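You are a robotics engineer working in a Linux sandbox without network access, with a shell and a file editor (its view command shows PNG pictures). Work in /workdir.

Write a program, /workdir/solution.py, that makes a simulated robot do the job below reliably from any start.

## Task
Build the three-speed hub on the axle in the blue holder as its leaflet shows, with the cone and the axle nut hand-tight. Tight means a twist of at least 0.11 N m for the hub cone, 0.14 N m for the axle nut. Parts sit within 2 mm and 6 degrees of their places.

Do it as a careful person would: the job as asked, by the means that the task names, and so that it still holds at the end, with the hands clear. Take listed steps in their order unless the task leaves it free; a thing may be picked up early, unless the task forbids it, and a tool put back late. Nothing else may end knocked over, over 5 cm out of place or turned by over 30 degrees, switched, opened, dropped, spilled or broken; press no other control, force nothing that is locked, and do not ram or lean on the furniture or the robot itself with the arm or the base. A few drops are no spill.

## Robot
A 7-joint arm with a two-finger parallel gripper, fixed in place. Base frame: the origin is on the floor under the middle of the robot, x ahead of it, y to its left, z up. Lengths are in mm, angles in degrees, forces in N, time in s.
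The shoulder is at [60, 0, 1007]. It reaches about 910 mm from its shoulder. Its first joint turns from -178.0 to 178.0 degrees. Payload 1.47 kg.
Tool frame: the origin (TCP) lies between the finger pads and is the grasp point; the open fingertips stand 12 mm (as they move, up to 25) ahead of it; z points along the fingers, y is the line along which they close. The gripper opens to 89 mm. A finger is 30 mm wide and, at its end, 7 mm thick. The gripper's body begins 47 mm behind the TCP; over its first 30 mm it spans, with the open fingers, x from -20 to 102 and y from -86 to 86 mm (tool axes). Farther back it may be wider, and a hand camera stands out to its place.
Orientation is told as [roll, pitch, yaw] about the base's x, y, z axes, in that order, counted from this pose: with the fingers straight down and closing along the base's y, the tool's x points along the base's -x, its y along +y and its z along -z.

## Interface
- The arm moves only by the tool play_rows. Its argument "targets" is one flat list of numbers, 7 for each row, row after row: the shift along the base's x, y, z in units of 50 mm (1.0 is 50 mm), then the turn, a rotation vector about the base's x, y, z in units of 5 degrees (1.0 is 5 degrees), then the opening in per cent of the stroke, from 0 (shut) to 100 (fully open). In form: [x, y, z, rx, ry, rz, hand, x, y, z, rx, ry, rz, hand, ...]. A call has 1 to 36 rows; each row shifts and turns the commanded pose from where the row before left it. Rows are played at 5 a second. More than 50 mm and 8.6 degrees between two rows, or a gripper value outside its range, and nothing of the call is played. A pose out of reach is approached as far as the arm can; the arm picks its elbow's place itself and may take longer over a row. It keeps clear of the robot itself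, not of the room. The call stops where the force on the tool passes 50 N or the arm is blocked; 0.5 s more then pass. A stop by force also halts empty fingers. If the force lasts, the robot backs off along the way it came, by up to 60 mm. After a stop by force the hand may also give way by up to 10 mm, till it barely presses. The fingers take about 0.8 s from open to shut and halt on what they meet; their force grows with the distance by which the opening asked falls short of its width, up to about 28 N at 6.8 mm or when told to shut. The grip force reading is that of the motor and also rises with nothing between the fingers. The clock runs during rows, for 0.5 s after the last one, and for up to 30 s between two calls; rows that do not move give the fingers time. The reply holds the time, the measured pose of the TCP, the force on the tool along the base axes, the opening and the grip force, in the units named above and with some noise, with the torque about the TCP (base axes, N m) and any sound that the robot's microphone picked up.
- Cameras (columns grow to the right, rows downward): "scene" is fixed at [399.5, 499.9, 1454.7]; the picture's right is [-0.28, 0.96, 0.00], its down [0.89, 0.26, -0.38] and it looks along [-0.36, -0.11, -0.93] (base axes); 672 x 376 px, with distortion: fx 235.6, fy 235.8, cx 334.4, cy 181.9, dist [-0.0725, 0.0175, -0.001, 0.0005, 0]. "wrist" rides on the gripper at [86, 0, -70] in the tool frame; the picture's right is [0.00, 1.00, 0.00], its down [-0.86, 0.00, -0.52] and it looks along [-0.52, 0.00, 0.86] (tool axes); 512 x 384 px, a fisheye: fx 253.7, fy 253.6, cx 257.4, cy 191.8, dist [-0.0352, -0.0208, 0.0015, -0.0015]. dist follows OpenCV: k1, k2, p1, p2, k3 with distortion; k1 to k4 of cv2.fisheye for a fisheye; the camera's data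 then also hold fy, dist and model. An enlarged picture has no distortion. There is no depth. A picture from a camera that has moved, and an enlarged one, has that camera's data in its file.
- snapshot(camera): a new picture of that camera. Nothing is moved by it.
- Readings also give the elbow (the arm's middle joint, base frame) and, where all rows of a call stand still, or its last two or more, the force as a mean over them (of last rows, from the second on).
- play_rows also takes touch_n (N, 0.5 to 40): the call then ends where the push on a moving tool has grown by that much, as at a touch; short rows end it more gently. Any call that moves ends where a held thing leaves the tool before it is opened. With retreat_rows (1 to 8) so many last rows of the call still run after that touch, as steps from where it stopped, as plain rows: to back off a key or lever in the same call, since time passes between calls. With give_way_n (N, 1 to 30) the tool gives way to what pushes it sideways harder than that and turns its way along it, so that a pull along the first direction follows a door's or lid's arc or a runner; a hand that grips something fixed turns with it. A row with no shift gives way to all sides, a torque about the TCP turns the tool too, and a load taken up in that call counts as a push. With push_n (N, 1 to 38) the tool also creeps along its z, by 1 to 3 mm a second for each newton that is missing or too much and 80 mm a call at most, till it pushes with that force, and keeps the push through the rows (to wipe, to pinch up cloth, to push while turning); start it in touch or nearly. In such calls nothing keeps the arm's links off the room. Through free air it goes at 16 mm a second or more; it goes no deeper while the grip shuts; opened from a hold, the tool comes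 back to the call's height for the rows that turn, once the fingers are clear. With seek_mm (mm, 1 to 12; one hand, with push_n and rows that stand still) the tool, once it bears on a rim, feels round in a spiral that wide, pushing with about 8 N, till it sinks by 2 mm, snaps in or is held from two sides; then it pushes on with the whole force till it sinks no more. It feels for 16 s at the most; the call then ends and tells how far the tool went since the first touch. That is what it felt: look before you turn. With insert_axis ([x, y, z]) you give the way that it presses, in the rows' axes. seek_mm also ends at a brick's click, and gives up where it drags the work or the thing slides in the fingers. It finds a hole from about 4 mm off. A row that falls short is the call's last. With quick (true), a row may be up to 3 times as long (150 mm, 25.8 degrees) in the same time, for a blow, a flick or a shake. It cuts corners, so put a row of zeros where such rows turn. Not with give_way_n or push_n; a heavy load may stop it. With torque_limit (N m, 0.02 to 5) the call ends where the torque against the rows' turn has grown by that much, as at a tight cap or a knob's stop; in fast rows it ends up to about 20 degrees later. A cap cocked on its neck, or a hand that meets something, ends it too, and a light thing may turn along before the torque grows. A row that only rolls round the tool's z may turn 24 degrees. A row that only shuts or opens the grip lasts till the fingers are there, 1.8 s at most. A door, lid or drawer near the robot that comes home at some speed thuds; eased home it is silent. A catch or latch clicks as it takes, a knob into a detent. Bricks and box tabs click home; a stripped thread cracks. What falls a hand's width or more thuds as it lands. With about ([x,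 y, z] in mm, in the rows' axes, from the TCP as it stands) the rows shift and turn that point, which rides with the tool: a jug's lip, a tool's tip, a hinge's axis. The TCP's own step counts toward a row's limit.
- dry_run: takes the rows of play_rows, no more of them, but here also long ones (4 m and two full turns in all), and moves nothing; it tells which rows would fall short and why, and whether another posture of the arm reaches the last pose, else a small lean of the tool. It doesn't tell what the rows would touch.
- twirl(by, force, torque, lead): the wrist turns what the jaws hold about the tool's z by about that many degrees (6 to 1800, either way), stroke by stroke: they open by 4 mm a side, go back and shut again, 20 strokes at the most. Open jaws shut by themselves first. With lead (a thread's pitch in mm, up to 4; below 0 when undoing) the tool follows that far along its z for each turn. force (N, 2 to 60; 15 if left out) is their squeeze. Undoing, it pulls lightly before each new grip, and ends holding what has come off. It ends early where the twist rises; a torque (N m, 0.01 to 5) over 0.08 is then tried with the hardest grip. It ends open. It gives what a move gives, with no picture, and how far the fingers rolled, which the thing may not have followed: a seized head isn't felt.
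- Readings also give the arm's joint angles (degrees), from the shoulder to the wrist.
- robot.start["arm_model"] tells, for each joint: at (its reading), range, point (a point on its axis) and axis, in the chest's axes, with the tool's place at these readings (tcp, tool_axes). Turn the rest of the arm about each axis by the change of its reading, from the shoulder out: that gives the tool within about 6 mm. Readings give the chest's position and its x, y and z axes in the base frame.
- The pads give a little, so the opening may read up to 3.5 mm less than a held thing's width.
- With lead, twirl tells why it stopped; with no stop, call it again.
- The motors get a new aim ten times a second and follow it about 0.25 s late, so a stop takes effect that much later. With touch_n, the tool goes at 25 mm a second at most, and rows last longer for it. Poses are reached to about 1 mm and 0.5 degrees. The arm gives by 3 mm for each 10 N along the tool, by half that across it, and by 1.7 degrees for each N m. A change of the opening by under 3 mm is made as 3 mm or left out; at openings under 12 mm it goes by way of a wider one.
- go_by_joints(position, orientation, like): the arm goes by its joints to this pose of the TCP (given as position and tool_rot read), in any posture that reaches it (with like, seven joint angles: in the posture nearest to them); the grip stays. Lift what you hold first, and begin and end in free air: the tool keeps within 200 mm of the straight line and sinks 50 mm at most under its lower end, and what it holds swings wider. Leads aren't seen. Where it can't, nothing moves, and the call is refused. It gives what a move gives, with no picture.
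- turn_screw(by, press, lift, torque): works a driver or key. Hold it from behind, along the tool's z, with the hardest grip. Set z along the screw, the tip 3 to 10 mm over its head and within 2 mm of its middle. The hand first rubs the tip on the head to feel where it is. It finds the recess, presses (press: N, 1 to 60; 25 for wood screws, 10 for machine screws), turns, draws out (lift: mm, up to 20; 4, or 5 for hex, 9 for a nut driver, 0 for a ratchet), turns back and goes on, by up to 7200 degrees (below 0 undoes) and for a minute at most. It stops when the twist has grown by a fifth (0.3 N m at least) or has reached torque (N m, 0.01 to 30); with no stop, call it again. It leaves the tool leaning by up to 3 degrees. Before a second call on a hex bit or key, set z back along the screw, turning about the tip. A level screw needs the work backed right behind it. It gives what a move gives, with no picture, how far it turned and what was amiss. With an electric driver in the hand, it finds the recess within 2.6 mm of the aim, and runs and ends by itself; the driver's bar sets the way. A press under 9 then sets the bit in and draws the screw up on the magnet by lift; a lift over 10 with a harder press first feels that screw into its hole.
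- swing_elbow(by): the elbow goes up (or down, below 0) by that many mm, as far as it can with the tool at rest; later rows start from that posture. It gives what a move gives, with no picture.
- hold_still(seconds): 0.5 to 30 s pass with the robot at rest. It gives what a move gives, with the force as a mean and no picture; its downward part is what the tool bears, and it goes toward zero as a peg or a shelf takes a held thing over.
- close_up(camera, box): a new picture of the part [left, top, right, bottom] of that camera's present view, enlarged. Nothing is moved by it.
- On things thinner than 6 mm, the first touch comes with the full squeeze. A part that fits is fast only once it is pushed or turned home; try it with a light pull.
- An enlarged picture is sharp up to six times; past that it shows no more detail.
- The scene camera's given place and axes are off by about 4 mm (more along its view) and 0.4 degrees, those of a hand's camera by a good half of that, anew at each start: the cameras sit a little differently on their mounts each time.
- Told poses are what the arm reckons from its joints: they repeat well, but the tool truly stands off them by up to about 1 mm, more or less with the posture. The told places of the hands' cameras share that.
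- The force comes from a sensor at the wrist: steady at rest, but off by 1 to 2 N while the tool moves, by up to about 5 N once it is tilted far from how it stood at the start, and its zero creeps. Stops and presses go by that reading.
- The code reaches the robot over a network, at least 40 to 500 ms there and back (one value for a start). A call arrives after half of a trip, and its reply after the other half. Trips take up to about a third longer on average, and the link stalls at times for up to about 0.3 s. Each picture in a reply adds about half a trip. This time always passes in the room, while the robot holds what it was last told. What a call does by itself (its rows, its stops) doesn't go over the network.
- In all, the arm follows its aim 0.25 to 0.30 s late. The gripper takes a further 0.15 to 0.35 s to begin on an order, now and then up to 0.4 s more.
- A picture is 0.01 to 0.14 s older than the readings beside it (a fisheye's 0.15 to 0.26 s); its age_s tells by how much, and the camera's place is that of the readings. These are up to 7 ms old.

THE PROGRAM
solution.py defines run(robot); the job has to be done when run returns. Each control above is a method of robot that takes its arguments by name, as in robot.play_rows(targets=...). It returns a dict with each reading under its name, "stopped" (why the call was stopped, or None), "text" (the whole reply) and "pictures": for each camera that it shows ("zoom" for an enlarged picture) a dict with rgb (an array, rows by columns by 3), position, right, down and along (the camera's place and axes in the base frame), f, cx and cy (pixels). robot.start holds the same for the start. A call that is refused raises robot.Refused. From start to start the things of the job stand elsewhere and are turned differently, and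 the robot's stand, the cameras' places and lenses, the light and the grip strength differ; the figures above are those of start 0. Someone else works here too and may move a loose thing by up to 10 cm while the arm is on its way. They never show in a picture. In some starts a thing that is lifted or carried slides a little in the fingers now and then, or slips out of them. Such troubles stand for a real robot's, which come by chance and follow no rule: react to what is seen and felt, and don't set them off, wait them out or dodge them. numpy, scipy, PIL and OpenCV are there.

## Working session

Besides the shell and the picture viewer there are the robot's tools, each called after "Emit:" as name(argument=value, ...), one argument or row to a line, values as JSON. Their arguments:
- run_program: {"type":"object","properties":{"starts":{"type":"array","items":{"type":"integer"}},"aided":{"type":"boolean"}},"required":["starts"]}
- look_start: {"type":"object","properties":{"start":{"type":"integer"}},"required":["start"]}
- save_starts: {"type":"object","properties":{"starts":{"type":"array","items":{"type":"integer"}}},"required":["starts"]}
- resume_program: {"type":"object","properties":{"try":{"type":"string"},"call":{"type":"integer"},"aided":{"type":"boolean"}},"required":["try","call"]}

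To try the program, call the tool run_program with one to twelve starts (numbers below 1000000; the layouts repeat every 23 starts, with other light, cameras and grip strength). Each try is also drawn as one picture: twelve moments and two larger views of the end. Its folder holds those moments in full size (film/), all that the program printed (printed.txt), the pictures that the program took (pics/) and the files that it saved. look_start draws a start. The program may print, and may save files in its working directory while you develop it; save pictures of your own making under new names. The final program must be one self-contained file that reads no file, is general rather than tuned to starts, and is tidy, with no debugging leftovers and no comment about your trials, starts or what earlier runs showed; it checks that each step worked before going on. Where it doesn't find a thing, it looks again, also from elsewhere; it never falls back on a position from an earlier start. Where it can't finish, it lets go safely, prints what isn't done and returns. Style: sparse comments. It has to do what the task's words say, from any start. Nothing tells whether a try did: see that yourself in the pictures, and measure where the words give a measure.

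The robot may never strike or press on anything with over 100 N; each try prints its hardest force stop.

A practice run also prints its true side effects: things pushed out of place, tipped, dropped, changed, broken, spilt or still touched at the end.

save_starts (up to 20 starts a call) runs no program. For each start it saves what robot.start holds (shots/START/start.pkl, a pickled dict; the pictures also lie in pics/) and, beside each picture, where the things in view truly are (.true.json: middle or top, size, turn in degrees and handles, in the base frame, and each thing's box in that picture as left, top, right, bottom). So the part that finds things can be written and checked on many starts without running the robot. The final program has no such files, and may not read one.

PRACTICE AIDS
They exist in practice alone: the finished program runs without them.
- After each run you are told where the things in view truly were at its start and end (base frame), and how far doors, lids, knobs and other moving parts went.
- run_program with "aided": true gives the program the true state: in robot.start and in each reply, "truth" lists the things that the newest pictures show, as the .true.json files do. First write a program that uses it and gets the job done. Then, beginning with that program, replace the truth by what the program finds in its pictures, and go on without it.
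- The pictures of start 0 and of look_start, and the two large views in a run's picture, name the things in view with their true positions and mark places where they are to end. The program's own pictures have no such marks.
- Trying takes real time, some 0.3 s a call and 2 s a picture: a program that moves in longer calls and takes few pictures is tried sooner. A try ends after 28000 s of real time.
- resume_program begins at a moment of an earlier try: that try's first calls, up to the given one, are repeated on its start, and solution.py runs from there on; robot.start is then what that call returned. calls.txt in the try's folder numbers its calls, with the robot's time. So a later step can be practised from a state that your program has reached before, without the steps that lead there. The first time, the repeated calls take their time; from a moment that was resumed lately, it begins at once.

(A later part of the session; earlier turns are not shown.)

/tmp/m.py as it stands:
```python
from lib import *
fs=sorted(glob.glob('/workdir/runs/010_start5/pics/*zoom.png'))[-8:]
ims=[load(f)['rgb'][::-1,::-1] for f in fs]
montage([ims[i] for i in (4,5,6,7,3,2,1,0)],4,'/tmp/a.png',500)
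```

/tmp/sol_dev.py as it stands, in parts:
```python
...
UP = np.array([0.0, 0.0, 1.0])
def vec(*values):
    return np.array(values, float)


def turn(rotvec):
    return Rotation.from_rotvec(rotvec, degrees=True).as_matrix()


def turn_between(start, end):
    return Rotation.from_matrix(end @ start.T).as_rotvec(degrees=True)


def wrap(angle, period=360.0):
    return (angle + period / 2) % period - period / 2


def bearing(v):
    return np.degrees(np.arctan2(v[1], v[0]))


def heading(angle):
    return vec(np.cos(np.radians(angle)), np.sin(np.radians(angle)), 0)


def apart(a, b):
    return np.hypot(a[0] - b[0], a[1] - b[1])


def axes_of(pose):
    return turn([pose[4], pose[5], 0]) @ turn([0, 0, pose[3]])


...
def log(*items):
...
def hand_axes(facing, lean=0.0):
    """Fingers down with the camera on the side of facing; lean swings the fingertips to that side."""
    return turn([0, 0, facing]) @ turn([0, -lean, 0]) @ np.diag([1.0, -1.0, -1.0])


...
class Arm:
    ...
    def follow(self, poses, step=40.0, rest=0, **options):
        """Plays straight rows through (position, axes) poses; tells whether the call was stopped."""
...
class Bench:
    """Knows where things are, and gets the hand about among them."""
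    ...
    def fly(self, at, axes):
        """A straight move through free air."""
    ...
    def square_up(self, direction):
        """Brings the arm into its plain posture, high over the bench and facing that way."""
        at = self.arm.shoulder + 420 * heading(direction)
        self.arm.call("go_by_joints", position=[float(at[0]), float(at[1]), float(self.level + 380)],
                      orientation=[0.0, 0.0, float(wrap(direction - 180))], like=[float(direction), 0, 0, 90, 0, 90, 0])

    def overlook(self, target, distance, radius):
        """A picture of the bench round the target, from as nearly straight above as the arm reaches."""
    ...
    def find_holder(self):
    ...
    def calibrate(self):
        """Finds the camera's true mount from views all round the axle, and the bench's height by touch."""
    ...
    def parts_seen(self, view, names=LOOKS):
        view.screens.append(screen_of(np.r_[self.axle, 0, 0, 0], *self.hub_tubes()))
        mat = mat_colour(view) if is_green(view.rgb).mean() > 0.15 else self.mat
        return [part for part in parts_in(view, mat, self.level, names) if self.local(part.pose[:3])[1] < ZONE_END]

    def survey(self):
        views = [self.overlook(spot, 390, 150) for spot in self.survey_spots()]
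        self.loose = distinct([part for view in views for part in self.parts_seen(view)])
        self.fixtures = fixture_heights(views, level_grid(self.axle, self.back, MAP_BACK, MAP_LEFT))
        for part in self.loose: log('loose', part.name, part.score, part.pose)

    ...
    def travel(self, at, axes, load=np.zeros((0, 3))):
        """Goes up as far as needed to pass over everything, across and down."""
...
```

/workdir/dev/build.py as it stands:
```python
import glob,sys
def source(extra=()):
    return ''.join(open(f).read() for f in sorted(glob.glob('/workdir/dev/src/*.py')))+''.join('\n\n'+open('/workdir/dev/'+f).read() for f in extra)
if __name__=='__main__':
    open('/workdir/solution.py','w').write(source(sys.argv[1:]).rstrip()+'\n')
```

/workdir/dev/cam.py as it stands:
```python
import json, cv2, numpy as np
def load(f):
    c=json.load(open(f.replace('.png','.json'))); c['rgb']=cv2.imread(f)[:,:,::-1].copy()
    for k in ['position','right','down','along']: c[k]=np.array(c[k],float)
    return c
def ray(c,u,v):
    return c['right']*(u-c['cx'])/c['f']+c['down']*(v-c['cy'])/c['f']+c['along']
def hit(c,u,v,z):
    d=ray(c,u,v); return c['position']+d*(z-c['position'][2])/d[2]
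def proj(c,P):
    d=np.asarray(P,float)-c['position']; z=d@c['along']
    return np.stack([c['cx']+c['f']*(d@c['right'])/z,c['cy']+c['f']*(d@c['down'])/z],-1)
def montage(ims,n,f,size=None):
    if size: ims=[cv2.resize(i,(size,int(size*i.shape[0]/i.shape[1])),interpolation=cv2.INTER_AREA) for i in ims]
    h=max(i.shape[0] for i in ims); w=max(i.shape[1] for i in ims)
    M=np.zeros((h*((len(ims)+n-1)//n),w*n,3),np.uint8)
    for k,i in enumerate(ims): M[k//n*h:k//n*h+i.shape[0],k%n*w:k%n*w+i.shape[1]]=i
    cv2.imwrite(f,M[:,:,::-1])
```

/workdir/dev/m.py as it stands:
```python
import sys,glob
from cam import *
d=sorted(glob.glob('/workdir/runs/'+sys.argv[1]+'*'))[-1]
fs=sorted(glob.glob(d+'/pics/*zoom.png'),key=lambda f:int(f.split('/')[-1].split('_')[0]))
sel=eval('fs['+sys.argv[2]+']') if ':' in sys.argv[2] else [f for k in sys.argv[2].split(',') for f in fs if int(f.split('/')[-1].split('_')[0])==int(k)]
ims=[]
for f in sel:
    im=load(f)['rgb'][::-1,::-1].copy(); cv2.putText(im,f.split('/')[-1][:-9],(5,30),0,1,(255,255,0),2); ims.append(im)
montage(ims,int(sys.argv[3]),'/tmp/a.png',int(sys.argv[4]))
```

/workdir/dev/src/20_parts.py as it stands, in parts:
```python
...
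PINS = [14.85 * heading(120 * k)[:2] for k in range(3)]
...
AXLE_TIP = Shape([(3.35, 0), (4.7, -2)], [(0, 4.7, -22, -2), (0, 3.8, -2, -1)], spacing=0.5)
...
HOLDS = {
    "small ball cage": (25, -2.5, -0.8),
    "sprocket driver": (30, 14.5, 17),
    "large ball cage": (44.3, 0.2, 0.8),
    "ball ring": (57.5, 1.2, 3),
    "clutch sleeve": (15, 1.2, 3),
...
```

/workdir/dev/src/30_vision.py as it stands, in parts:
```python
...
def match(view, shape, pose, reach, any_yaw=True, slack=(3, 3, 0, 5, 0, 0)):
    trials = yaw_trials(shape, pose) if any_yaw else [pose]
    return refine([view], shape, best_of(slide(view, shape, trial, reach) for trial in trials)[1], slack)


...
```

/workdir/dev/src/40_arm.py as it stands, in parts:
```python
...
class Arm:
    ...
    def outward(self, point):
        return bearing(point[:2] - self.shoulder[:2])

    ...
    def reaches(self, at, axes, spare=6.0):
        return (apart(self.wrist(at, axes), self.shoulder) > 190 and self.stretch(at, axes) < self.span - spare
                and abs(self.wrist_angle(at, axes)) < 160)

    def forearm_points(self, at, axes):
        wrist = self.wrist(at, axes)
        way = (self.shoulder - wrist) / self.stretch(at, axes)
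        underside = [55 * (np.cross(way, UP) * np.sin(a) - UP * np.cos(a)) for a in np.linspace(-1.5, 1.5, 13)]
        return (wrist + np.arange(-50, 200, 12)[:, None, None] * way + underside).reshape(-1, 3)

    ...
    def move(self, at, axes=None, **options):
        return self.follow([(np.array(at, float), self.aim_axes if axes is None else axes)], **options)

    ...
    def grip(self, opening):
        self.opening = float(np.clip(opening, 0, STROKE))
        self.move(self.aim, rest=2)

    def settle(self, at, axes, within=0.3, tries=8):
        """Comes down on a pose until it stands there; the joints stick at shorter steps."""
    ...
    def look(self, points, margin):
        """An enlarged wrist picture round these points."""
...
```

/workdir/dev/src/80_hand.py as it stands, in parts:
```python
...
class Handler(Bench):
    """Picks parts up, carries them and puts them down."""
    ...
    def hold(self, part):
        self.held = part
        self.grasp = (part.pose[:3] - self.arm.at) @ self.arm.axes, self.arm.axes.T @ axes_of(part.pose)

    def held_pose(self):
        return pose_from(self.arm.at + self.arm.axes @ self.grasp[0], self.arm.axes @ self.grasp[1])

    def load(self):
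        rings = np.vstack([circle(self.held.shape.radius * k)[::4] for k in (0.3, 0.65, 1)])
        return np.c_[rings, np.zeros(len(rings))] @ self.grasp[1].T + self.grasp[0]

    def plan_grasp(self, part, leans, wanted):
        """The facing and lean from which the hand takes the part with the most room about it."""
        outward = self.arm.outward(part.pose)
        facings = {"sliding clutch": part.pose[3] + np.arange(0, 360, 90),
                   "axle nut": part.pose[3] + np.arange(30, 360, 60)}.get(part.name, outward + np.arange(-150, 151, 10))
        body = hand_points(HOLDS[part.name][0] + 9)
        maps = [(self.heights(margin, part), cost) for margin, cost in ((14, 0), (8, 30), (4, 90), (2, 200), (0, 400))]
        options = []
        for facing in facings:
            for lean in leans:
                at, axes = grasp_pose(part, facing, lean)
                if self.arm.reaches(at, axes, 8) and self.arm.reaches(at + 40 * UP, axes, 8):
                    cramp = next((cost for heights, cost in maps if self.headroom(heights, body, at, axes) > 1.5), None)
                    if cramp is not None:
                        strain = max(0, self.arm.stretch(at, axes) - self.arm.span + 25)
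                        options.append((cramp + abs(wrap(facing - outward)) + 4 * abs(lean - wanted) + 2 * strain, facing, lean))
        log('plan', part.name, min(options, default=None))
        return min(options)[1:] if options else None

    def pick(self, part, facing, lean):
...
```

View /tmp/a.png

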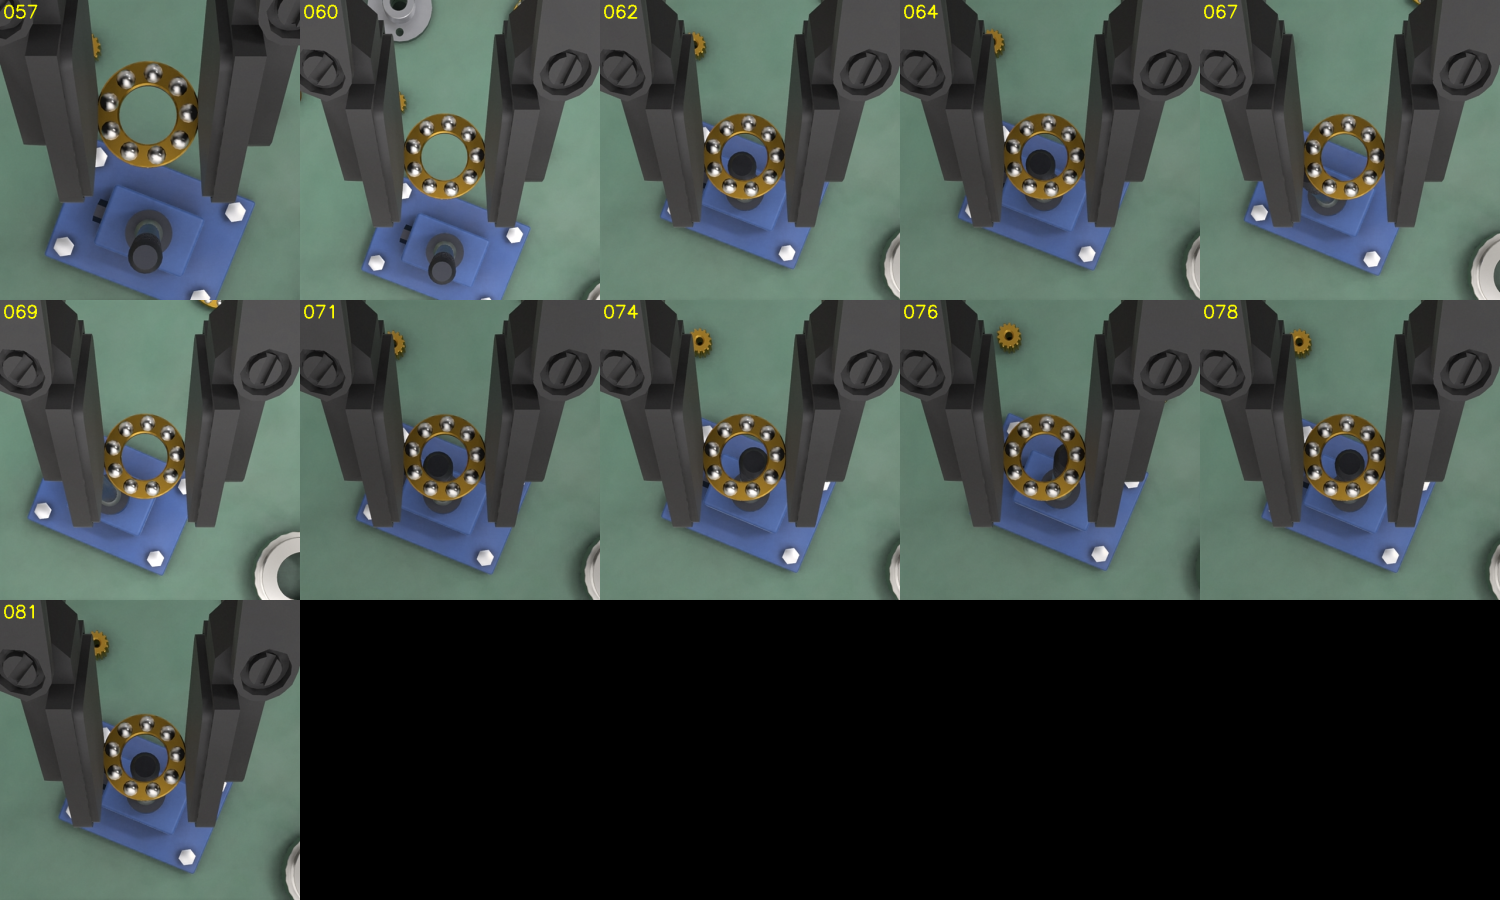

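```bash
cd /workdir/dev
cat > t_b.py <<'E'
def run(robot):
    b=Bench(robot); arm=b.arm; A=88
    for lean in (0,28,38,48):
        for r in (380,440,480,520,560,640):
            b.square_up(A)
            at=np.r_[(arm.shoulder+r*heading(A))[:2],900]; axes=hand_axes(A,lean)
            try: b.fly(at,axes)
            except Trouble: log('trouble')
            E=[]; j0=arm.joints
            for k in range(4):
                arm.follow([(at+heading(A+90)*2+3*UP,axes),(at+1.5*UP,axes),(at,axes)],rest=1); E.append(round(apart(arm.at,at),1))
            log(lean,r,*map(str,E),np.int32(j0),np.int32(arm.joints))
E
python3 build.py t_b.py
```

```text
(no output)
```

Emit:
run_program(
  starts=[6],
)

```text
start 6: the program ran to its end; ended at 298 s after 144 calls; force stops 0; side effects: none; picture: runs/017_start6/film.png
truly, at the start (base frame, mm): small ball cage middle [362.0, 403.0, 761.0], turned -94.0 degrees; sprocket driver middle [494.0, 493.0, 753.0], turned 12.0 degrees; large ball cage middle [386.0, 193.0, 743.0], turned -82.0 degrees; ball ring middle [539.0, 315.0, 747.0], turned 139.0 degrees; clutch sleeve middle [483.0, 54.0, 745.0], turned 73.0 degrees; sliding clutch middle [636.0, 466.0, 744.0], turned -93.0 degrees; planet carrier middle [385.0, 478.0, 751.0], turned 64.0 degrees; sun gear middle [619.0, 271.0, 744.0], turned -4.0 degrees; planet gear middle [465.0, 121.0, 744.0], turned -59.0 degrees; planet gear middle [459.0, 219.0, 744.0], turned -132.0 degrees; planet gear middle [332.0, 104.0, 744.0], turned -125.0 degrees; gear ring middle [468.0, -28.0, 746.0], turned 75.0 degrees; carrier cover middle [408.0, 103.0, 745.0], turned -130.0 degrees; thrust washer middle [355.0, 311.0, 760.0], turned -94.0 degrees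; hub shell middle [576.0, -72.0, 774.0], turned -136.0 degrees; small ball cage middle [358.0, 357.0, 761.0], turned -94.0 degrees
truly, at the end (base frame, mm): small ball cage middle [362.0, 403.0, 761.0], turned -94.0 degrees; sprocket driver middle [494.0, 493.0, 753.0], turned 12.0 degrees; large ball cage middle [386.0, 193.0, 743.0], turned -82.0 degrees; ball ring middle [539.0, 315.0, 747.0], turned 139.0 degrees; clutch sleeve middle [483.0, 54.0, 745.0], turned 73.0 degrees; sliding clutch middle [636.0, 466.0, 744.0], turned -93.0 degrees; planet carrier middle [385.0, 478.0, 751.0], turned 64.0 degrees; sun gear middle [619.0, 271.0, 744.0], turned -4.0 degrees; planet gear middle [465.0, 121.0, 744.0], turned -59.0 degrees; planet gear middle [459.0, 219.0, 744.0], turned -132.0 degrees; planet gear middle [332.0, 104.0, 744.0], turned -125.0 degrees; gear ring middle [468.0, -28.0, 746.0], turned 75.0 degrees; carrier cover middle [408.0, 103.0, 745.0], turned -130.0 degrees; thrust washer middle [355.0, 311.0, 760.0], turned -94.0 degrees; hub shell middle [576.0, -72.0, 774.0], turned -136.0 degrees; small ball cage middle [358.0, 357.0, 761.0], turned -94.0 degrees
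```

```bash
cd /workdir/dev; cat ../runs/017*/log.txt
```

```text
0 380 0.7 0.6 0.6 0.4 [84 -12 3 141 1 50 0] [84 -12 3 141 1 50 0]
0 440 0.3 0.3 0.4 0.4 [82 0 5 129 0 51 0] [82 0 5 129 0 51 0]
0 480 0.5 0.4 0.5 0.1 [83 6 5 120 0 53 0] [82 6 5 120 0 52 0]
0 520 0.8 0.9 0.9 1.0 [83 13 5 111 -1 55 1] [83 13 5 111 -1 55 1]
0 560 0.3 0.5 0.8 0.5 [83 20 5 101 -2 58 1] [85 20 2 101 -1 58 0]
0 640 0.4 0.1 0.7 0.7 [85 37 3 76 -2 67 1] [85 37 3 75 -2 67 1]
28 380 0.2 0.7 0.6 0.5 [85 -26 3 165 5 12 -3] [85 -26 3 165 5 12 -3]
28 440 0.1 0.5 0.2 0.5 [84 -13 3 155 2 9 -2] [84 -13 4 155 3 9 -2]
28 480 0.2 0.2 0.3 0.2 [83 -5 5 147 1 9 0] [82 -5 5 147 1 9 0]
28 520 0.4 0.1 0.2 0.3 [82 1 6 139 1 11 -1] [81 1 6 139 0 11 -1]
28 560 0.6 0.4 0.1 0.3 [82 8 5 130 -2 13 2] [82 8 5 130 -2 13 2]
28 640 0.2 0.4 0.4 0.5 [83 21 4 111 -3 19 2] [85 21 2 112 -2 19 1]
38 380 0.4 0.5 0.9 0.7 [89 -26 0 173 6 -4 -4] [88 -26 1 173 6 -4 -4]
38 440 0.1 0.4 0.5 0.3 [89 -12 0 161 6 -7 -4] [89 -12 0 161 6 -7 -4]
38 480 0.5 0.2 0.7 0.4 [83 -4 5 154 2 -7 -2] [83 -4 5 154 2 -7 -2]
38 520 0.2 0.7 0.4 0.4 [85 1 2 146 0 -6 0] [87 1 0 146 -3 -6 3]
38 560 0.9 0.5 0.4 0.9 [84 8 3 138 -3 -4 2] [83 8 3 138 -3 -4 2]
38 640 0.6 0.4 0.7 0.4 [85 20 1 120 -3 1 2] [85 20 1 120 -3 1 2]
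48 380 0.1 0.3 0.3 0.3 [91 -20 -2 178 3 -26 -3] [91 -19 -2 178 3 -26 -2]
48 440 0.1 0.6 0.6 0.6 [89 -7 0 167 2 -27 -1] [89 -7 0 167 2 -28 -1]
48 480 0.3 0.1 0.4 0.5 [90 0 -1 159 0 -26 0] [89 0 -1 159 0 -26 0]
48 520 0.3 0.2 0.3 0.5 [86 5 2 151 1 -24 0] [86 5 2 151 1 -24 -1]
48 560 0.6 0.6 0.8 0.6 [94 11 -8 143 -4 -22 4] [94 11 -7 143 -4 -22 4]
48 640 0.4 0.3 0.3 0.4 [88 22 0 126 -2 -15 2] [88 22 0 125 -2 -15 2]
```

```bash
cd /workdir/dev; cat > kin.py <<'E'
from lib import *
M=pickle.load(open('/workdir/shots/6/start.pkl','rb'))['arm_model']
def fk(q):
    R=np.eye(3); t=np.zeros(3); P=[];A=[]
    for i in range(7):
        p=np.array(M['point'][i]); a=np.array(M['axis'][i]); P.append(R@p+t); A.append(R@a)
        r=turn(a*(q[i]-M['at'][i])); t=t+R@(p-r@p); R=R@r
    tcp=R@np.array(M['tcp'])+t
    J=np.array([np.r_[np.cross(a,tcp-p)/1000,a] for p,a in zip(P,A)]).T
    return tcp,J,np.array(P),np.array(A)
if __name__=='__main__':
    np.set_printoptions(precision=3)
    print(M['range'])
    for q in ([24,-3.5,-3.3,148,-4,-2.6,3],[87,1,0,146,-3,-6,3],[83,-4,5,154,2,-7,-2],[83,8,3,138,-3,-4,2],[85,20,1,120,-3,1,2],[81,1,6,139,0,11,-1],[82,0,5,129,0,51,0],[0,0,0,148,0,0,0]):
        tcp,J,P,A=fk(q); u,s,v=np.linalg.svd(J); print(q,s[-3:],v[-1])
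    print(P.round(),A.round(2))
E
python3 kin.py
```

```text
[[-175.0, 175.0], [-116.0, 118.0], [-175.0, 175.0], [-3.0, 181.0], [-175.0, 175.0], [-95.0, 178.0], [-175.0, 175.0]]
[24, -3.5, -3.3, 148, -4, -2.6, 3] [0.228 0.197 0.033] [-0.547  0.     0.629  0.006  0.432 -0.003 -0.345]
[87, 1, 0, 146, -3, -6, 3] [0.228 0.202 0.01 ] [ 0.651 -0.001 -0.576  0.004  0.382 -0.001 -0.315]
[83, -4, 5, 154, 2, -7, -2] [0.232 0.179 0.021] [ 0.007 -0.002 -0.179  0.005 -0.767 -0.001  0.617]
[83, 8, 3, 138, -3, -4, 2] [0.237 0.21  0.045] [-0.359  0.004  0.241 -0.007 -0.694  0.003  0.576]
[85, 20, 1, 120, -3, 1, 2] [0.282 0.19  0.107] [-0.339  0.004  0.264 -0.008 -0.699  0.006  0.571]
[81, 1, 6, 139, 0, 11, -1] [0.238 0.21  0.102] [-0.708  0.001  0.704  0.    -0.045 -0.     0.034]
[82, 0, 5, 129, 0, 51, 0] [0.318 0.272 0.195] [ 0.707  0.    -0.707 -0.     0.     0.    -0.   ]
[0, 0, 0, 148, 0, 0, 0] [0.228 0.198 0.04 ] [ 0.707  0.    -0.707 -0.     0.     0.    -0.   ]
[[ 60.   0.   0.]
 [ 60.   0.   0.]
 [ 60.   0. 293.]
 [113.   0. 293.]
 [360.   0.  44.]
 [360.   0.  44.]
 [476.  -0.   2.]] [[ 0.    0.    1.  ]
 [ 0.    1.    0.  ]
 [ 0.   -0.    1.  ]
 [ 0.    1.   -0.  ]
 [ 0.53 -0.   -0.85]
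 [ 0.    1.    0.  ]
 [ 0.53 -0.   -0.85]]
```

```bash
cd /workdir/dev; cat > x5.py <<'E'
from kin import *
def fkR(q):
    R=np.eye(3)
    for i in range(7): R=R@turn(np.array(M['axis'][i])*(q[i]-M['at'][i]))
    return R@np.array(M['tool_axes']).T
def ik(q,at,ax):
    q=q.copy()
    for _ in range(4):
        tcp,J,P,A=fk(q); e=np.r_[(at-vec(0,0,1007)-tcp)/1000,np.radians(turn_between(fkR(q),ax))]
        k=[0,1,3,4,5,6]; q[k]+=np.degrees(np.linalg.solve(J[:,k].T@J[:,k]+1e-4*np.eye(6),J[:,k].T@e))
    return q,np.linalg.svd(J)[1][-1],P,np.abs(e).max()
for z in (765,900):
  for r in (330,400,480,560,650):
    q0=vec(0,0,0,120,0,50,0); at=vec(60+r,0,z)
    for _ in range(3): q0=ik(q0,at,hand_axes(0))[0]
    s=f'z{z} r{r} '
    for d in (0,20,35,50,70,100):
        q=q0.copy(); q[6]-=d; S=[]
        for lean in (0,5,10,15,20,24,28,32,35,38):
            q,sg,P,e=ik(q,at,hand_axes(d,lean)); S.append(sg)
        s+=f'| {d}: {S[4]:.2f} {min(S):.2f} {q[[1,3,4,5,6]].astype(int).tolist()}'.replace(', ',',')+('!' if e>.01 else '')
    print(s)
E
python3 x5.py
```

```text
z765 r330 | 0: 0.05 0.02 [20,177,0,-56,0]| 20: 0.03 0.03 [-1,162,140,21,-159]| 35: 0.05 0.05 [0,162,114,26,-151]| 50: 0.07 0.07 [0,160,91,33,-148]| 70: 0.10 0.10 [5,154,68,41,-148]| 100: 0.16 0.15 [13,142,42,53,-152]
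z765 r400 | 0: 0.06 0.06 [20,166,0,-45,0]| 20: 0.04 0.04 [8,149,136,18,-155]| 35: 0.07 0.07 [8,149,111,24,-146]| 50: 0.09 0.09 [10,148,89,32,-142]| 70: 0.14 0.14 [14,142,66,41,-142]| 100: 0.20 0.20 [21,128,41,56,-147]
z765 r480 | 0: 0.11 0.10 [25,151,0,-34,0]| 20: 0.08 0.06 [18,134,128,14,-144]| 35: 0.10 0.09 [18,135,103,23,-136]| 50: 0.14 0.13 [19,133,83,31,-134]| 70: 0.18 0.18 [23,126,62,43,-135]| 100: 0.19 0.18 [32,111,40,60,-141]
z765 r560 | 0: 0.17 0.14 [31,135,0,-25,0]| 20: 0.14 0.07 [28,119,113,11,-128]| 35: 0.15 0.12 [28,120,92,21,-123]| 50: 0.17 0.16 [29,118,75,32,-123]| 70: 0.17 0.17 [34,110,57,45,-126]| 100: 0.16 0.14 [44,90,38,67,-134]
z765 r650 | 0: 0.16 0.12 [40,115,0,-14,0]| 20: 0.16 0.09 [39,103,89,10,-103]| 35: 0.15 0.12 [39,102,76,22,-106]| 50: 0.15 0.12 [42,98,64,34,-109]| 70: 0.13 0.12 [47,86,51,50,-115]| 100: 0.10 0.08 [63,55,35,78,-124]
z900 r330 | 0: 0.13 0.08 [-44,182,0,3,0]| 20: 0.13 0.06 [-42,176,51,14,-64]| 35: 0.14 0.09 [-38,171,56,30,-89]| 50: 0.15 0.12 [-31,164,54,44,-106]| 70: 0.17 0.17 [-20,154,46,57,-121]| 100: 0.20 0.19 [-7,139,33,72,-138]
z900 r400 | 0: 0.18 0.10 [-21,169,0,-6,0]| 20: 0.17 0.06 [-20,160,70,10,-82]| 35: 0.17 0.10 [-19,157,65,25,-96]| 50: 0.19 0.15 [-15,151,58,39,-107]| 70: 0.20 0.20 [-7,142,48,54,-119]| 100: 0.20 0.20 [4,126,34,72,-135]
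z900 r480 | 0: 0.18 0.02 [-4,154,0,-7,0]| 20: 0.18 0.07 [-4,144,72,10,-85]| 35: 0.20 0.12 [-3,142,66,24,-96]| 50: 0.20 0.18 [0,136,58,38,-105]| 70: 0.19 0.19 [5,127,48,54,-116]| 100: 0.18 0.17 [17,109,35,74,-131]
z900 r560 | 0: 0.19 0.05 [8,138,0,-4,0]| 20: 0.19 0.09 [8,129,64,12,-78]| 35: 0.18 0.14 [9,126,62,25,-91]| 50: 0.18 0.16 [12,120,56,39,-100]| 70: 0.17 0.16 [18,110,47,55,-111]| 100: 0.15 0.14 [32,88,35,79,-126]
z900 r650 | 0: 0.16 0.10 [21,117,0,2,0]| 20: 0.16 0.10 [22,111,51,15,-65]| 35: 0.15 0.10 [23,106,53,28,-82]| 50: 0.14 0.10 [27,99,50,42,-93]| 70: 0.13 0.10 [34,86,44,60,-104]| 100: 0.09 0.07 [54,51,34,90,-117]
```

```bash
cd /workdir/dev
python3 - <<'E'
s=open('src/80_hand.py').read()
s=s.replace('''                if self.arm.reaches(at, axes, 8) and self.arm.reaches(at + 40 * UP, axes, 8):''','''                if self.arm.reaches(at, axes, 8) and self.arm.reaches(at + 40 * UP, axes, 8) and self.arm.steady(at, axes):''')
open('src/80_hand.py','w').write(s)
s=open('src/40_arm.py').read()
s=s.replace('''    def forearm_points(''','''    def steady(self, at, axes):
        """A hand that leans in line with the forearm puts a bent arm near a singular posture."""
        aside = abs(wrap(bearing(axes[:, 0]) - self.outward(at)))
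        return axes[2, 0] < 0.15 or (aside <= 100 and (aside >= 55 or apart(at, self.shoulder) > 630))

    def forearm_points(''')
open('src/40_arm.py','w').write(s)
E
cat > t_a.py <<'E'
ORDER=["small ball cage","sprocket driver","large ball cage","ball ring","clutch sleeve","sliding clutch","planet carrier","sun gear"]+["planet gear"]*3+["gear ring","carrier cover","thrust washer","hub shell","small ball cage","hub cone"]
LAST={"large ball cage":55.3,"ball ring":51.7,"planet carrier":86.5,"sun gear":109,"planet gear":100,"gear ring":92,"carrier cover":103}
def run(robot):
    b=Handler(robot); arm=b.arm; b.find_holder(); b.calibrate(); b.survey(); pins=[]; out=arm.outward(b.axle)
    for name in ORDER:
      for attempt in range(3):
        part=max((p for p in b.loose if p.name==name),key=lambda p:p.score); origin=part.pose[:3].copy()
        facing,lean=b.plan_grasp(part,[38],38) if name in ('large ball cage','ball ring') else b.plan_grasp(part,[0],0)
        b.pick(part,facing,lean)
        facing=out+(70*np.sign(wrap(facing-arm.outward(origin))) if lean else 0); off=np.zeros(3)
        if name=='planet gear':
            off=pins[-1]; facing+=wrap(bearing(off)-facing,180)
        if name=='carrier cover':
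            facing+=wrap(cyaw-bearing((hand_axes(facing,lean)@b.grasp[1])[:,0]),120)
        axes=hand_axes(facing,lean)
        b.travel(b.tip+8*UP-(part.shape.radius+22)*heading(facing)-axes@b.grasp[0],axes,b.load())
        if arm.width<HOLDS[name][0]-3:
            log('LOST'); b.loose+=[p for p in b.parts_seen(b.overlook(origin,350,130),[name]) if all(apart(p.pose,q.pose)>5 for q in b.loose)]; continue
        p0=b.held_pose()
        view=arm.look([b.tip,p0[:3]-part.shape.radius*heading(facing)+part.shape.height*UP],12)
        s,part.pose=match(view,part.shape,p0,4,False)
        s2,tip=match(view,AXLE_TIP,np.r_[b.tip,0,0,0],4)
        log('inhand',s,(part.pose-p0)[:4],'tip',s2,tip[:2]-b.tip[:2],arm.width,np.int32(arm.joints))
        b.hold(part)
        at=tip[:3]+off-axes@b.grasp[0]
        arm.move(at+8*UP); arm.settle(at+3*UP,axes)
        depth=151-LAST.get(name,40)
        if not lean: depth=min(depth,at[2]-b.tip[2]+45)
        arm.move(at-depth*UP,step=1.5,touch_n=3.5)
        if arm.stopped:
            log('seat first',b.held_pose()[:3]-b.axle,arm.force); arm.move(at-depth*UP,step=1,touch_n=5)
        log('seat',name,b.held_pose()[:3]-b.axle,arm.at-at,(arm.stopped or '')[:17],arm.force,arm.width)
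        if name=='hub cone': arm.look(b.held_pose()[:3],30); return
        arm.grip(arm.width+6)
        arm.move(at+8*UP,step=20)
        b.fly(b.tip+35*UP,hand_axes(out))
        view=arm.look(b.axle+90*UP,50)
        if name=='planet gear': pins.pop()
        if name=='planet carrier':
            s,p=match(view,part.shape,np.r_[b.axle+86.5*UP,part.pose[3],0,0],3,False); log('carrier',s,p,part.pose); cyaw=p[3]
            pins=[axes_of(p)@np.r_[q,0] for q in PINS]
        break
E
python3 build.py t_a.py
```

```text
(no output)
```

Emit:
run_program(
  starts=[6],
)

```text
start 6: the program crashed; ended at 174 s after 79 calls; force stops 0; side effects: none; picture: runs/018_start6/film.png
truly, at the start (base frame, mm): small ball cage middle [362.0, 403.0, 761.0], turned -94.0 degrees; sprocket driver middle [494.0, 493.0, 753.0], turned 12.0 degrees; large ball cage middle [386.0, 193.0, 743.0], turned -82.0 degrees; ball ring middle [539.0, 315.0, 747.0], turned 139.0 degrees; clutch sleeve middle [483.0, 54.0, 745.0], turned 73.0 degrees; sliding clutch middle [636.0, 466.0, 744.0], turned -93.0 degrees; planet carrier middle [385.0, 478.0, 751.0], turned 64.0 degrees; sun gear middle [619.0, 271.0, 744.0], turned -4.0 degrees; planet gear middle [465.0, 121.0, 744.0], turned -59.0 degrees; planet gear middle [459.0, 219.0, 744.0], turned -132.0 degrees; planet gear middle [332.0, 104.0, 744.0], turned -125.0 degrees; gear ring middle [468.0, -28.0, 746.0], turned 75.0 degrees; carrier cover middle [408.0, 103.0, 745.0], turned -130.0 degrees; thrust washer middle [355.0, 311.0, 760.0], turned -94.0 degrees; hub shell middle [576.0, -72.0, 774.0], turned -136.0 degrees; small ball cage middle [358.0, 357.0, 761.0], turned -94.0 degrees
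truly, at the end (base frame, mm): small ball cage middle [540.0, 185.0, 788.0], turned -151.0 degrees; sprocket driver middle [496.0, 360.0, 758.0], turned -2.0 degrees; large ball cage middle [386.0, 193.0, 743.0], turned -82.0 degrees; ball ring middle [539.0, 314.0, 747.0], turned 139.0 degrees; clutch sleeve middle [483.0, 54.0, 745.0], turned 73.0 degrees; sliding clutch middle [636.0, 466.0, 744.0], turned -93.0 degrees; planet carrier middle [385.0, 478.0, 751.0], turned 64.0 degrees; sun gear middle [619.0, 271.0, 744.0], turned -4.0 degrees; planet gear middle [465.0, 121.0, 744.0], turned -59.0 degrees; planet gear middle [459.0, 219.0, 744.0], turned -132.0 degrees; planet gear middle [332.0, 104.0, 744.0], turned -125.0 degrees; gear ring middle [468.0, -28.0, 746.0], turned 75.0 degrees; carrier cover middle [408.0, 103.0, 745.0], turned -130.0 degrees; thrust washer middle [355.0, 311.0, 760.0], turned -94.0 degrees; hub shell middle [576.0, -72.0, 774.0], turned -136.0 degrees; small ball cage middle [358.0, 357.0, 761.0], turned -94.0 degrees
Traceback (most recent call last):
  File "solution.py", line 1035, in run
    part=max((p for p in b.loose if p.name==name),key=lambda p:p.score); origin=part.pose[:3].copy()
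ValueError: max() iterable argument is empty
```

```bash
cd /workdir; grep -E '^(seat|LOST|inhand|carrier|mount)' $(ls -d runs/* | tail -1)/log.txt | sed 's/stopped in row//'; cd dev; python3 m.py 018 -32: 8 240
```

```text
mount [-1.12 -2.10 -0.25 -0.10 -0.12 -0.18] [538.69 184.78 739.80 0.19 -0.05 0.09] [0.75 0.74 0.71 0.74 0.74]
inhand 0.61 [0.36 0.02 0.00 0.00] tip 0.61 [0.36 0.39] 24.80 [4 4 17 119 -1 56 1]
seat small ball cage [0.25 0.88 83.30] [-0.11 0.49 -67.70]  [0.30 -0.30 0.10] 24.80
LOST
LOST
```

View /tmp/a.png

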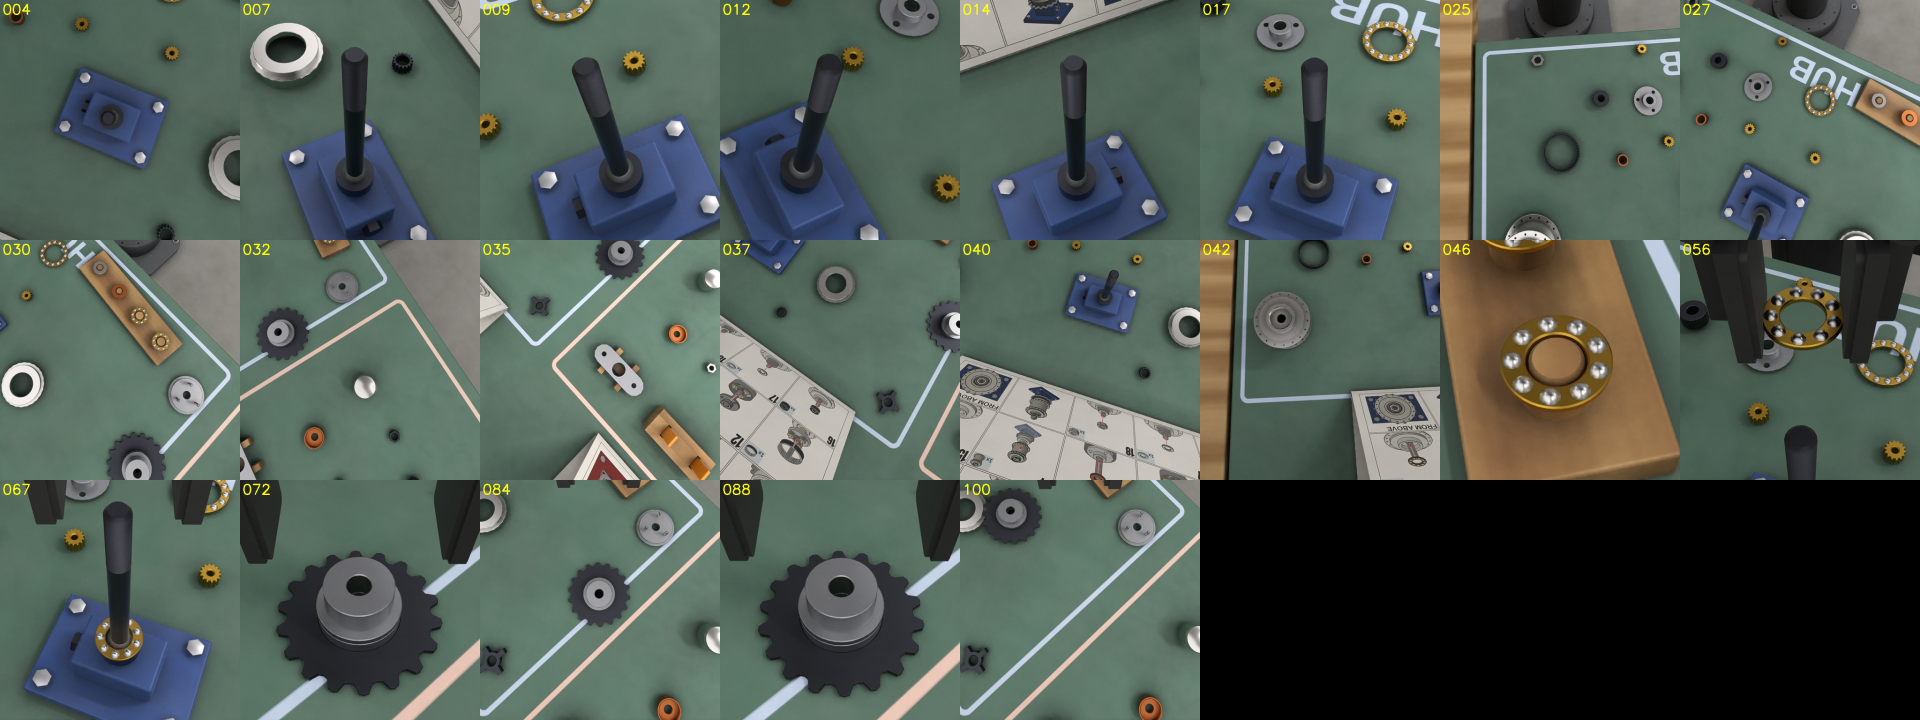

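```bash
cd /workdir; tail -19 runs/018*/log.txt | cut -c1-200; tail -24 runs/018*/calls.txt | tr '\n' ';'
```

```text
seat small ball cage [0.25 0.88 83.30] [-0.11 0.49 -67.70]  [0.30 -0.30 0.10] 24.80
plan sprocket driver [0.00 48.65 0]
travel 179.01 [493.12 491.94 818.81]
near sprocket driver 0.62 [493.61 492.51 739.80 12.09 0.00 0.00]
down [0.59 0.39 -0.71] None [0.30 0.20 0.10]
shut 30.10 23.60 [0.60 0.60 0.70] [-0.01 -0.41 -0.21]
lifted 20.80 [0.30 -0.10 -0.10] stopped in row 4: the held thing left the tool; the commanded pose is now the measured one
travel 63.30 [482.10 162.91 937.60]
LOST
travel 197.83 [451.25 444.36 998.81]
plan sprocket driver [0.00 48.51 0]
travel 79.01 [494.42 490.93 818.81]
near sprocket driver 0.64 [494.59 491.76 739.80 11.22 0.00 0.00]
down [-0.19 -0.76 -0.81] None [0.30 0.10 -0.30]
shut 30.10 24.50 [0.00 -0.30 0.00] [-0.19 -0.56 -0.81]
lifted 30.10 [0.20 -0.30 -2.00] None
travel 64.01 [481.71 162.76 937.00]
LOST
travel 197.14 [452.44 443.47 998.81]
56 128.0 s close_up;57 129.9 s play_rows;58 131.8 s play_rows;59 133.7 s play_rows;60 135.8 s play_rows;61 137.9 s play_rows;62 141.4 s play_rows;63 142.7 s play_rows;64 145.7 s play_rows;65 147.0 s play_rows;66 147.4 s close_up;67 151.7 s play_rows;68 153.1 s play_rows;69 153.4 s close_up;70 156.1 s play_rows;71 158.0 s play_rows;72 159.9 s play_rows;73 161.8 s play_rows;74 163.6 s play_rows;75 166.2 s play_rows;76 168.5 s play_rows;77 171.4 s play_rows;78 172.8 s play_rows;79 173.1 s close_up;
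```

Emit:
run_program(
  starts=[20],
)

```text
start 20: the program ran to its end; ended at 694 s after 409 calls; force stops 0; side effects: hub cone is still touched; picture: runs/019_start20/film.png
truly, at the start (base frame, mm): small ball cage middle [414.0, 273.0, 761.0], turned -84.0 degrees; sprocket driver middle [496.0, 369.0, 753.0], turned 118.0 degrees; large ball cage middle [632.0, 16.0, 743.0], turned -144.0 degrees; ball ring middle [519.0, 218.0, 747.0], turned -177.0 degrees; clutch sleeve middle [687.0, 281.0, 745.0], turned -113.0 degrees; sliding clutch middle [611.0, 171.0, 744.0], turned 8.0 degrees; planet carrier middle [465.0, 35.0, 751.0], turned 59.0 degrees; planet gear middle [341.0, -139.0, 744.0], turned 125.0 degrees; planet gear middle [356.0, 103.0, 744.0], turned -171.0 degrees; gear ring middle [428.0, -189.0, 746.0], turned 117.0 degrees; carrier cover middle [475.0, -72.0, 745.0], turned 88.0 degrees; thrust washer middle [424.0, 181.0, 760.0], turned -84.0 degrees; hub shell middle [574.0, -83.0, 774.0], turned 112.0 degrees; small ball cage middle [419.0, 227.0, 761.0], turned -84.0 degrees; lock washer middle [429.0, 135.0, 760.0], turned -84.0 degrees; hub cone middle [541.0, -240.0, 747.0], turned -170.0 degrees
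truly, at the end (base frame, mm): sprocket driver middle [540.0, 35.0, 795.0], turned 85.0 degrees; carrier cover middle [540.0, 35.0, 847.0], turned 157.0 degrees; thrust washer middle [540.0, 35.0, 854.0], turned -96.0 degrees; hub shell middle [540.0, 35.0, 835.0], turned 125.0 degrees; small ball cage middle [540.0, 35.0, 862.0], turned -109.0 degrees; lock washer middle [429.0, 135.0, 760.0], turned -84.0 degrees; hub cone middle [541.0, 35.0, 897.0], turned -140.0 degrees; axle nut middle [406.0, -89.0, 744.0], turned -69.0 degrees; hub leaflet middle [789.0, 35.0, 873.0], turned -90.0 degrees; long peg board middle [422.0, 204.0, 751.0], turned -84.0 degrees
```

```bash
cd /workdir; grep -E '^(seat|LOST|inhand|carrier|mount)' $(ls -d runs/* | tail -1)/log.txt | sed 's/stopped in row//'; cd dev; python3 m.py 019 -32: 8 240
```

```text
mount [0.10 0.68 0.10 -0.09 0.11 -0.18] [540.42 35.42 740.90 0.22 0.08 0.02] [0.54 0.73 0.72 0.63 0.73]
inhand 0.62 [-0.14 0.12 0.00 0.00] tip 0.55 [-0.01 0.29] 24.70 [-14 -1 18 126 0 55 0]
seat small ball cage [0.36 0.96 83.40] [0.36 0.71 -67.60]  [0.10 0.00 0.10] 24.70
inhand 0.50 [0.07 -0.03 0.00 0.03] tip 0.70 [0.41 0.23] 29.50 [-16 -7 19 129 3 57 -2]
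seat sprocket driver [0.93 0.17 65.00] [0.51 -0.06 -86.00]  [0.50 -0.60 -2.00] 29.50
inhand 0.71 [0.18 -0.64 0.00 0.00] tip 0.63 [0.34 -0.25] 44.40 [6 3 19 125 -45 62 117]
seat large ball cage [0.63 0.08 54.87] [0.39 0.21 -96.10]  [0.00 0.10 0.40] 44.40
inhand 0.58 [0.24 -0.15 0.00 0.00] tip 0.60 [0.35 -0.32] 58.10 [7 3 18 125 -45 62 118]
seat ball ring [0.89 -0.15 51.68] [0.57 0.02 -99.30]  [-0.50 -0.40 2.10] 58.10
inhand 0.63 [-1.61 -0.12 0.00 0.00] tip 0.62 [0.10 0.09] 14.90 [-2 0 7 124 0 56 0]
seat clutch sleeve [-0.12 -0.08 80.20] [-0.14 -0.16 -70.80]  [0.40 -0.10 0.40] 14.90
inhand 0.51 [-0.14 -0.28 0.00 -0.18] tip 0.47 [0.34 -0.01] 34.10 [-3 -2 8 127 0 55 0]
seat sliding clutch [0.72 -0.19 80.20] [0.29 -0.19 -70.80]  [0.00 -0.20 0.00] 34.10
inhand 0.56 [-0.16 -0.03 0.00 -0.39] tip 0.57 [0.30 0.09] 49.70 [-4 -3 8 128 0 54 0]
seat planet carrier [0.58 -0.29 86.70] [0.20 -0.34 -64.30]  [0.20 0.20 1.30] 49.70
carrier 0.52 [541.06 35.40 827.40 66.83 0.00 0.00] [493.76 31.43 899.20 67.43 0.01 -0.20]
inhand 0.48 [0.73 0.04 0.00 0.10] tip 0.64 [0.25 0.14] 14.90 [-3 0 7 124 0 56 0]
seat sun gear [0.97 -0.34 108.10] [0.76 -0.47 -42.90]  [0.40 0.30 0.30] 14.90
LOST
inhand 0.60 [0.56 -0.24 0.00 0.12] tip 0.65 [0.37 0.01] 13.70 [9 2 -1 121 0 56 60]
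seat first [10.11 -11.71 101.00] [0.90 -0.10 0.90]
seat planet gear [9.35 -12.09 101.10] [0.03 -0.30 -49.90]  [1.30 0.10 2.20] 13.70
inhand 0.54 [-0.74 0.11 0.00 0.39] tip 0.63 [0.01 0.11] 13.70 [4 0 0 124 0 56 -3]
seat planet gear [-14.28 -1.48 100.20] [0.42 0.08 -50.80]  [0.50 -0.10 1.50] 13.70
inhand 0.44 [-0.02 0.15 0.00 0.32] tip 0.71 [-0.45 0.29] 13.70 [7 2 -6 121 0 56 -65]
seat planet gear [5.53 14.38 100.50] [0.05 0.48 -50.50]  [0.40 -0.20 2.30] 13.70
inhand 0.43 [0.14 0.37 0.00 0.00] tip 0.56 [0.30 0.60] 50.40 [13 -3 -9 128 0 55 0]
seat gear ring [0.61 0.73 90.80] [0.31 0.13 -60.20]  [0.50 -0.20 0.10] 50.40
inhand 0.57 [-0.06 0.13 0.00 0.28] tip 0.47 [-0.09 -0.10] 19.70 [7 0 -7 123 0 56 -59]
seat first [0.18 -0.03 105.80] [0.30 0.00 0.80]
seat carrier cover [0.48 -0.13 105.70] [0.51 0.07 -45.30]  [-0.60 -0.30 4.30] 19.70
inhand 0.62 [0.20 0.33 0.00 0.00] tip 0.57 [0.29 0.65] 21.60 [9 0 -4 125 0 55 0]
seat first [0.37 0.21 112.90] [0.30 0.00 1.10]
seat thrust washer [0.37 0.51 112.90] [0.16 -0.13 -38.10]  4: [0.40 0.00 1.10] 21.60
inhand 0.57 [0.28 0.08 0.00 0.00] tip 0.62 [-0.02 0.20] 36.00 [7 -9 -3 124 0 65 0]
seat first [-0.30 0.16 61.00] [0.50 -0.30 -2.20]
seat hub shell [-0.00 0.26 61.00] [0.16 0.07 -90.00]  4: [0.00 -0.30 -1.40] 36.00
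inhand 0.59 [0.37 0.42 0.00 0.00] tip 0.55 [0.42 0.30] 24.70 [6 -1 -2 126 0 55 0]
seat first [1.11 0.61 130.70] [0.70 -0.40 0.70]
seat small ball cage [1.17 0.50 130.70] [0.79 0.17 -20.30]  5: [0.60 -0.20 1.10] 24.70
inhand 0.54 [0.32 -0.00 0.00 0.00] tip 0.46 [0.98 0.28] 22.80 [5 -1 -1 125 0 56 0]
seat first [0.92 0.08 149.70] [-0.20 -0.60 0.60]
seat hub cone [0.92 0.08 149.70] [-0.05 -0.31 -1.30]  5: [-0.30 -0.60 0.40] 22.80
```

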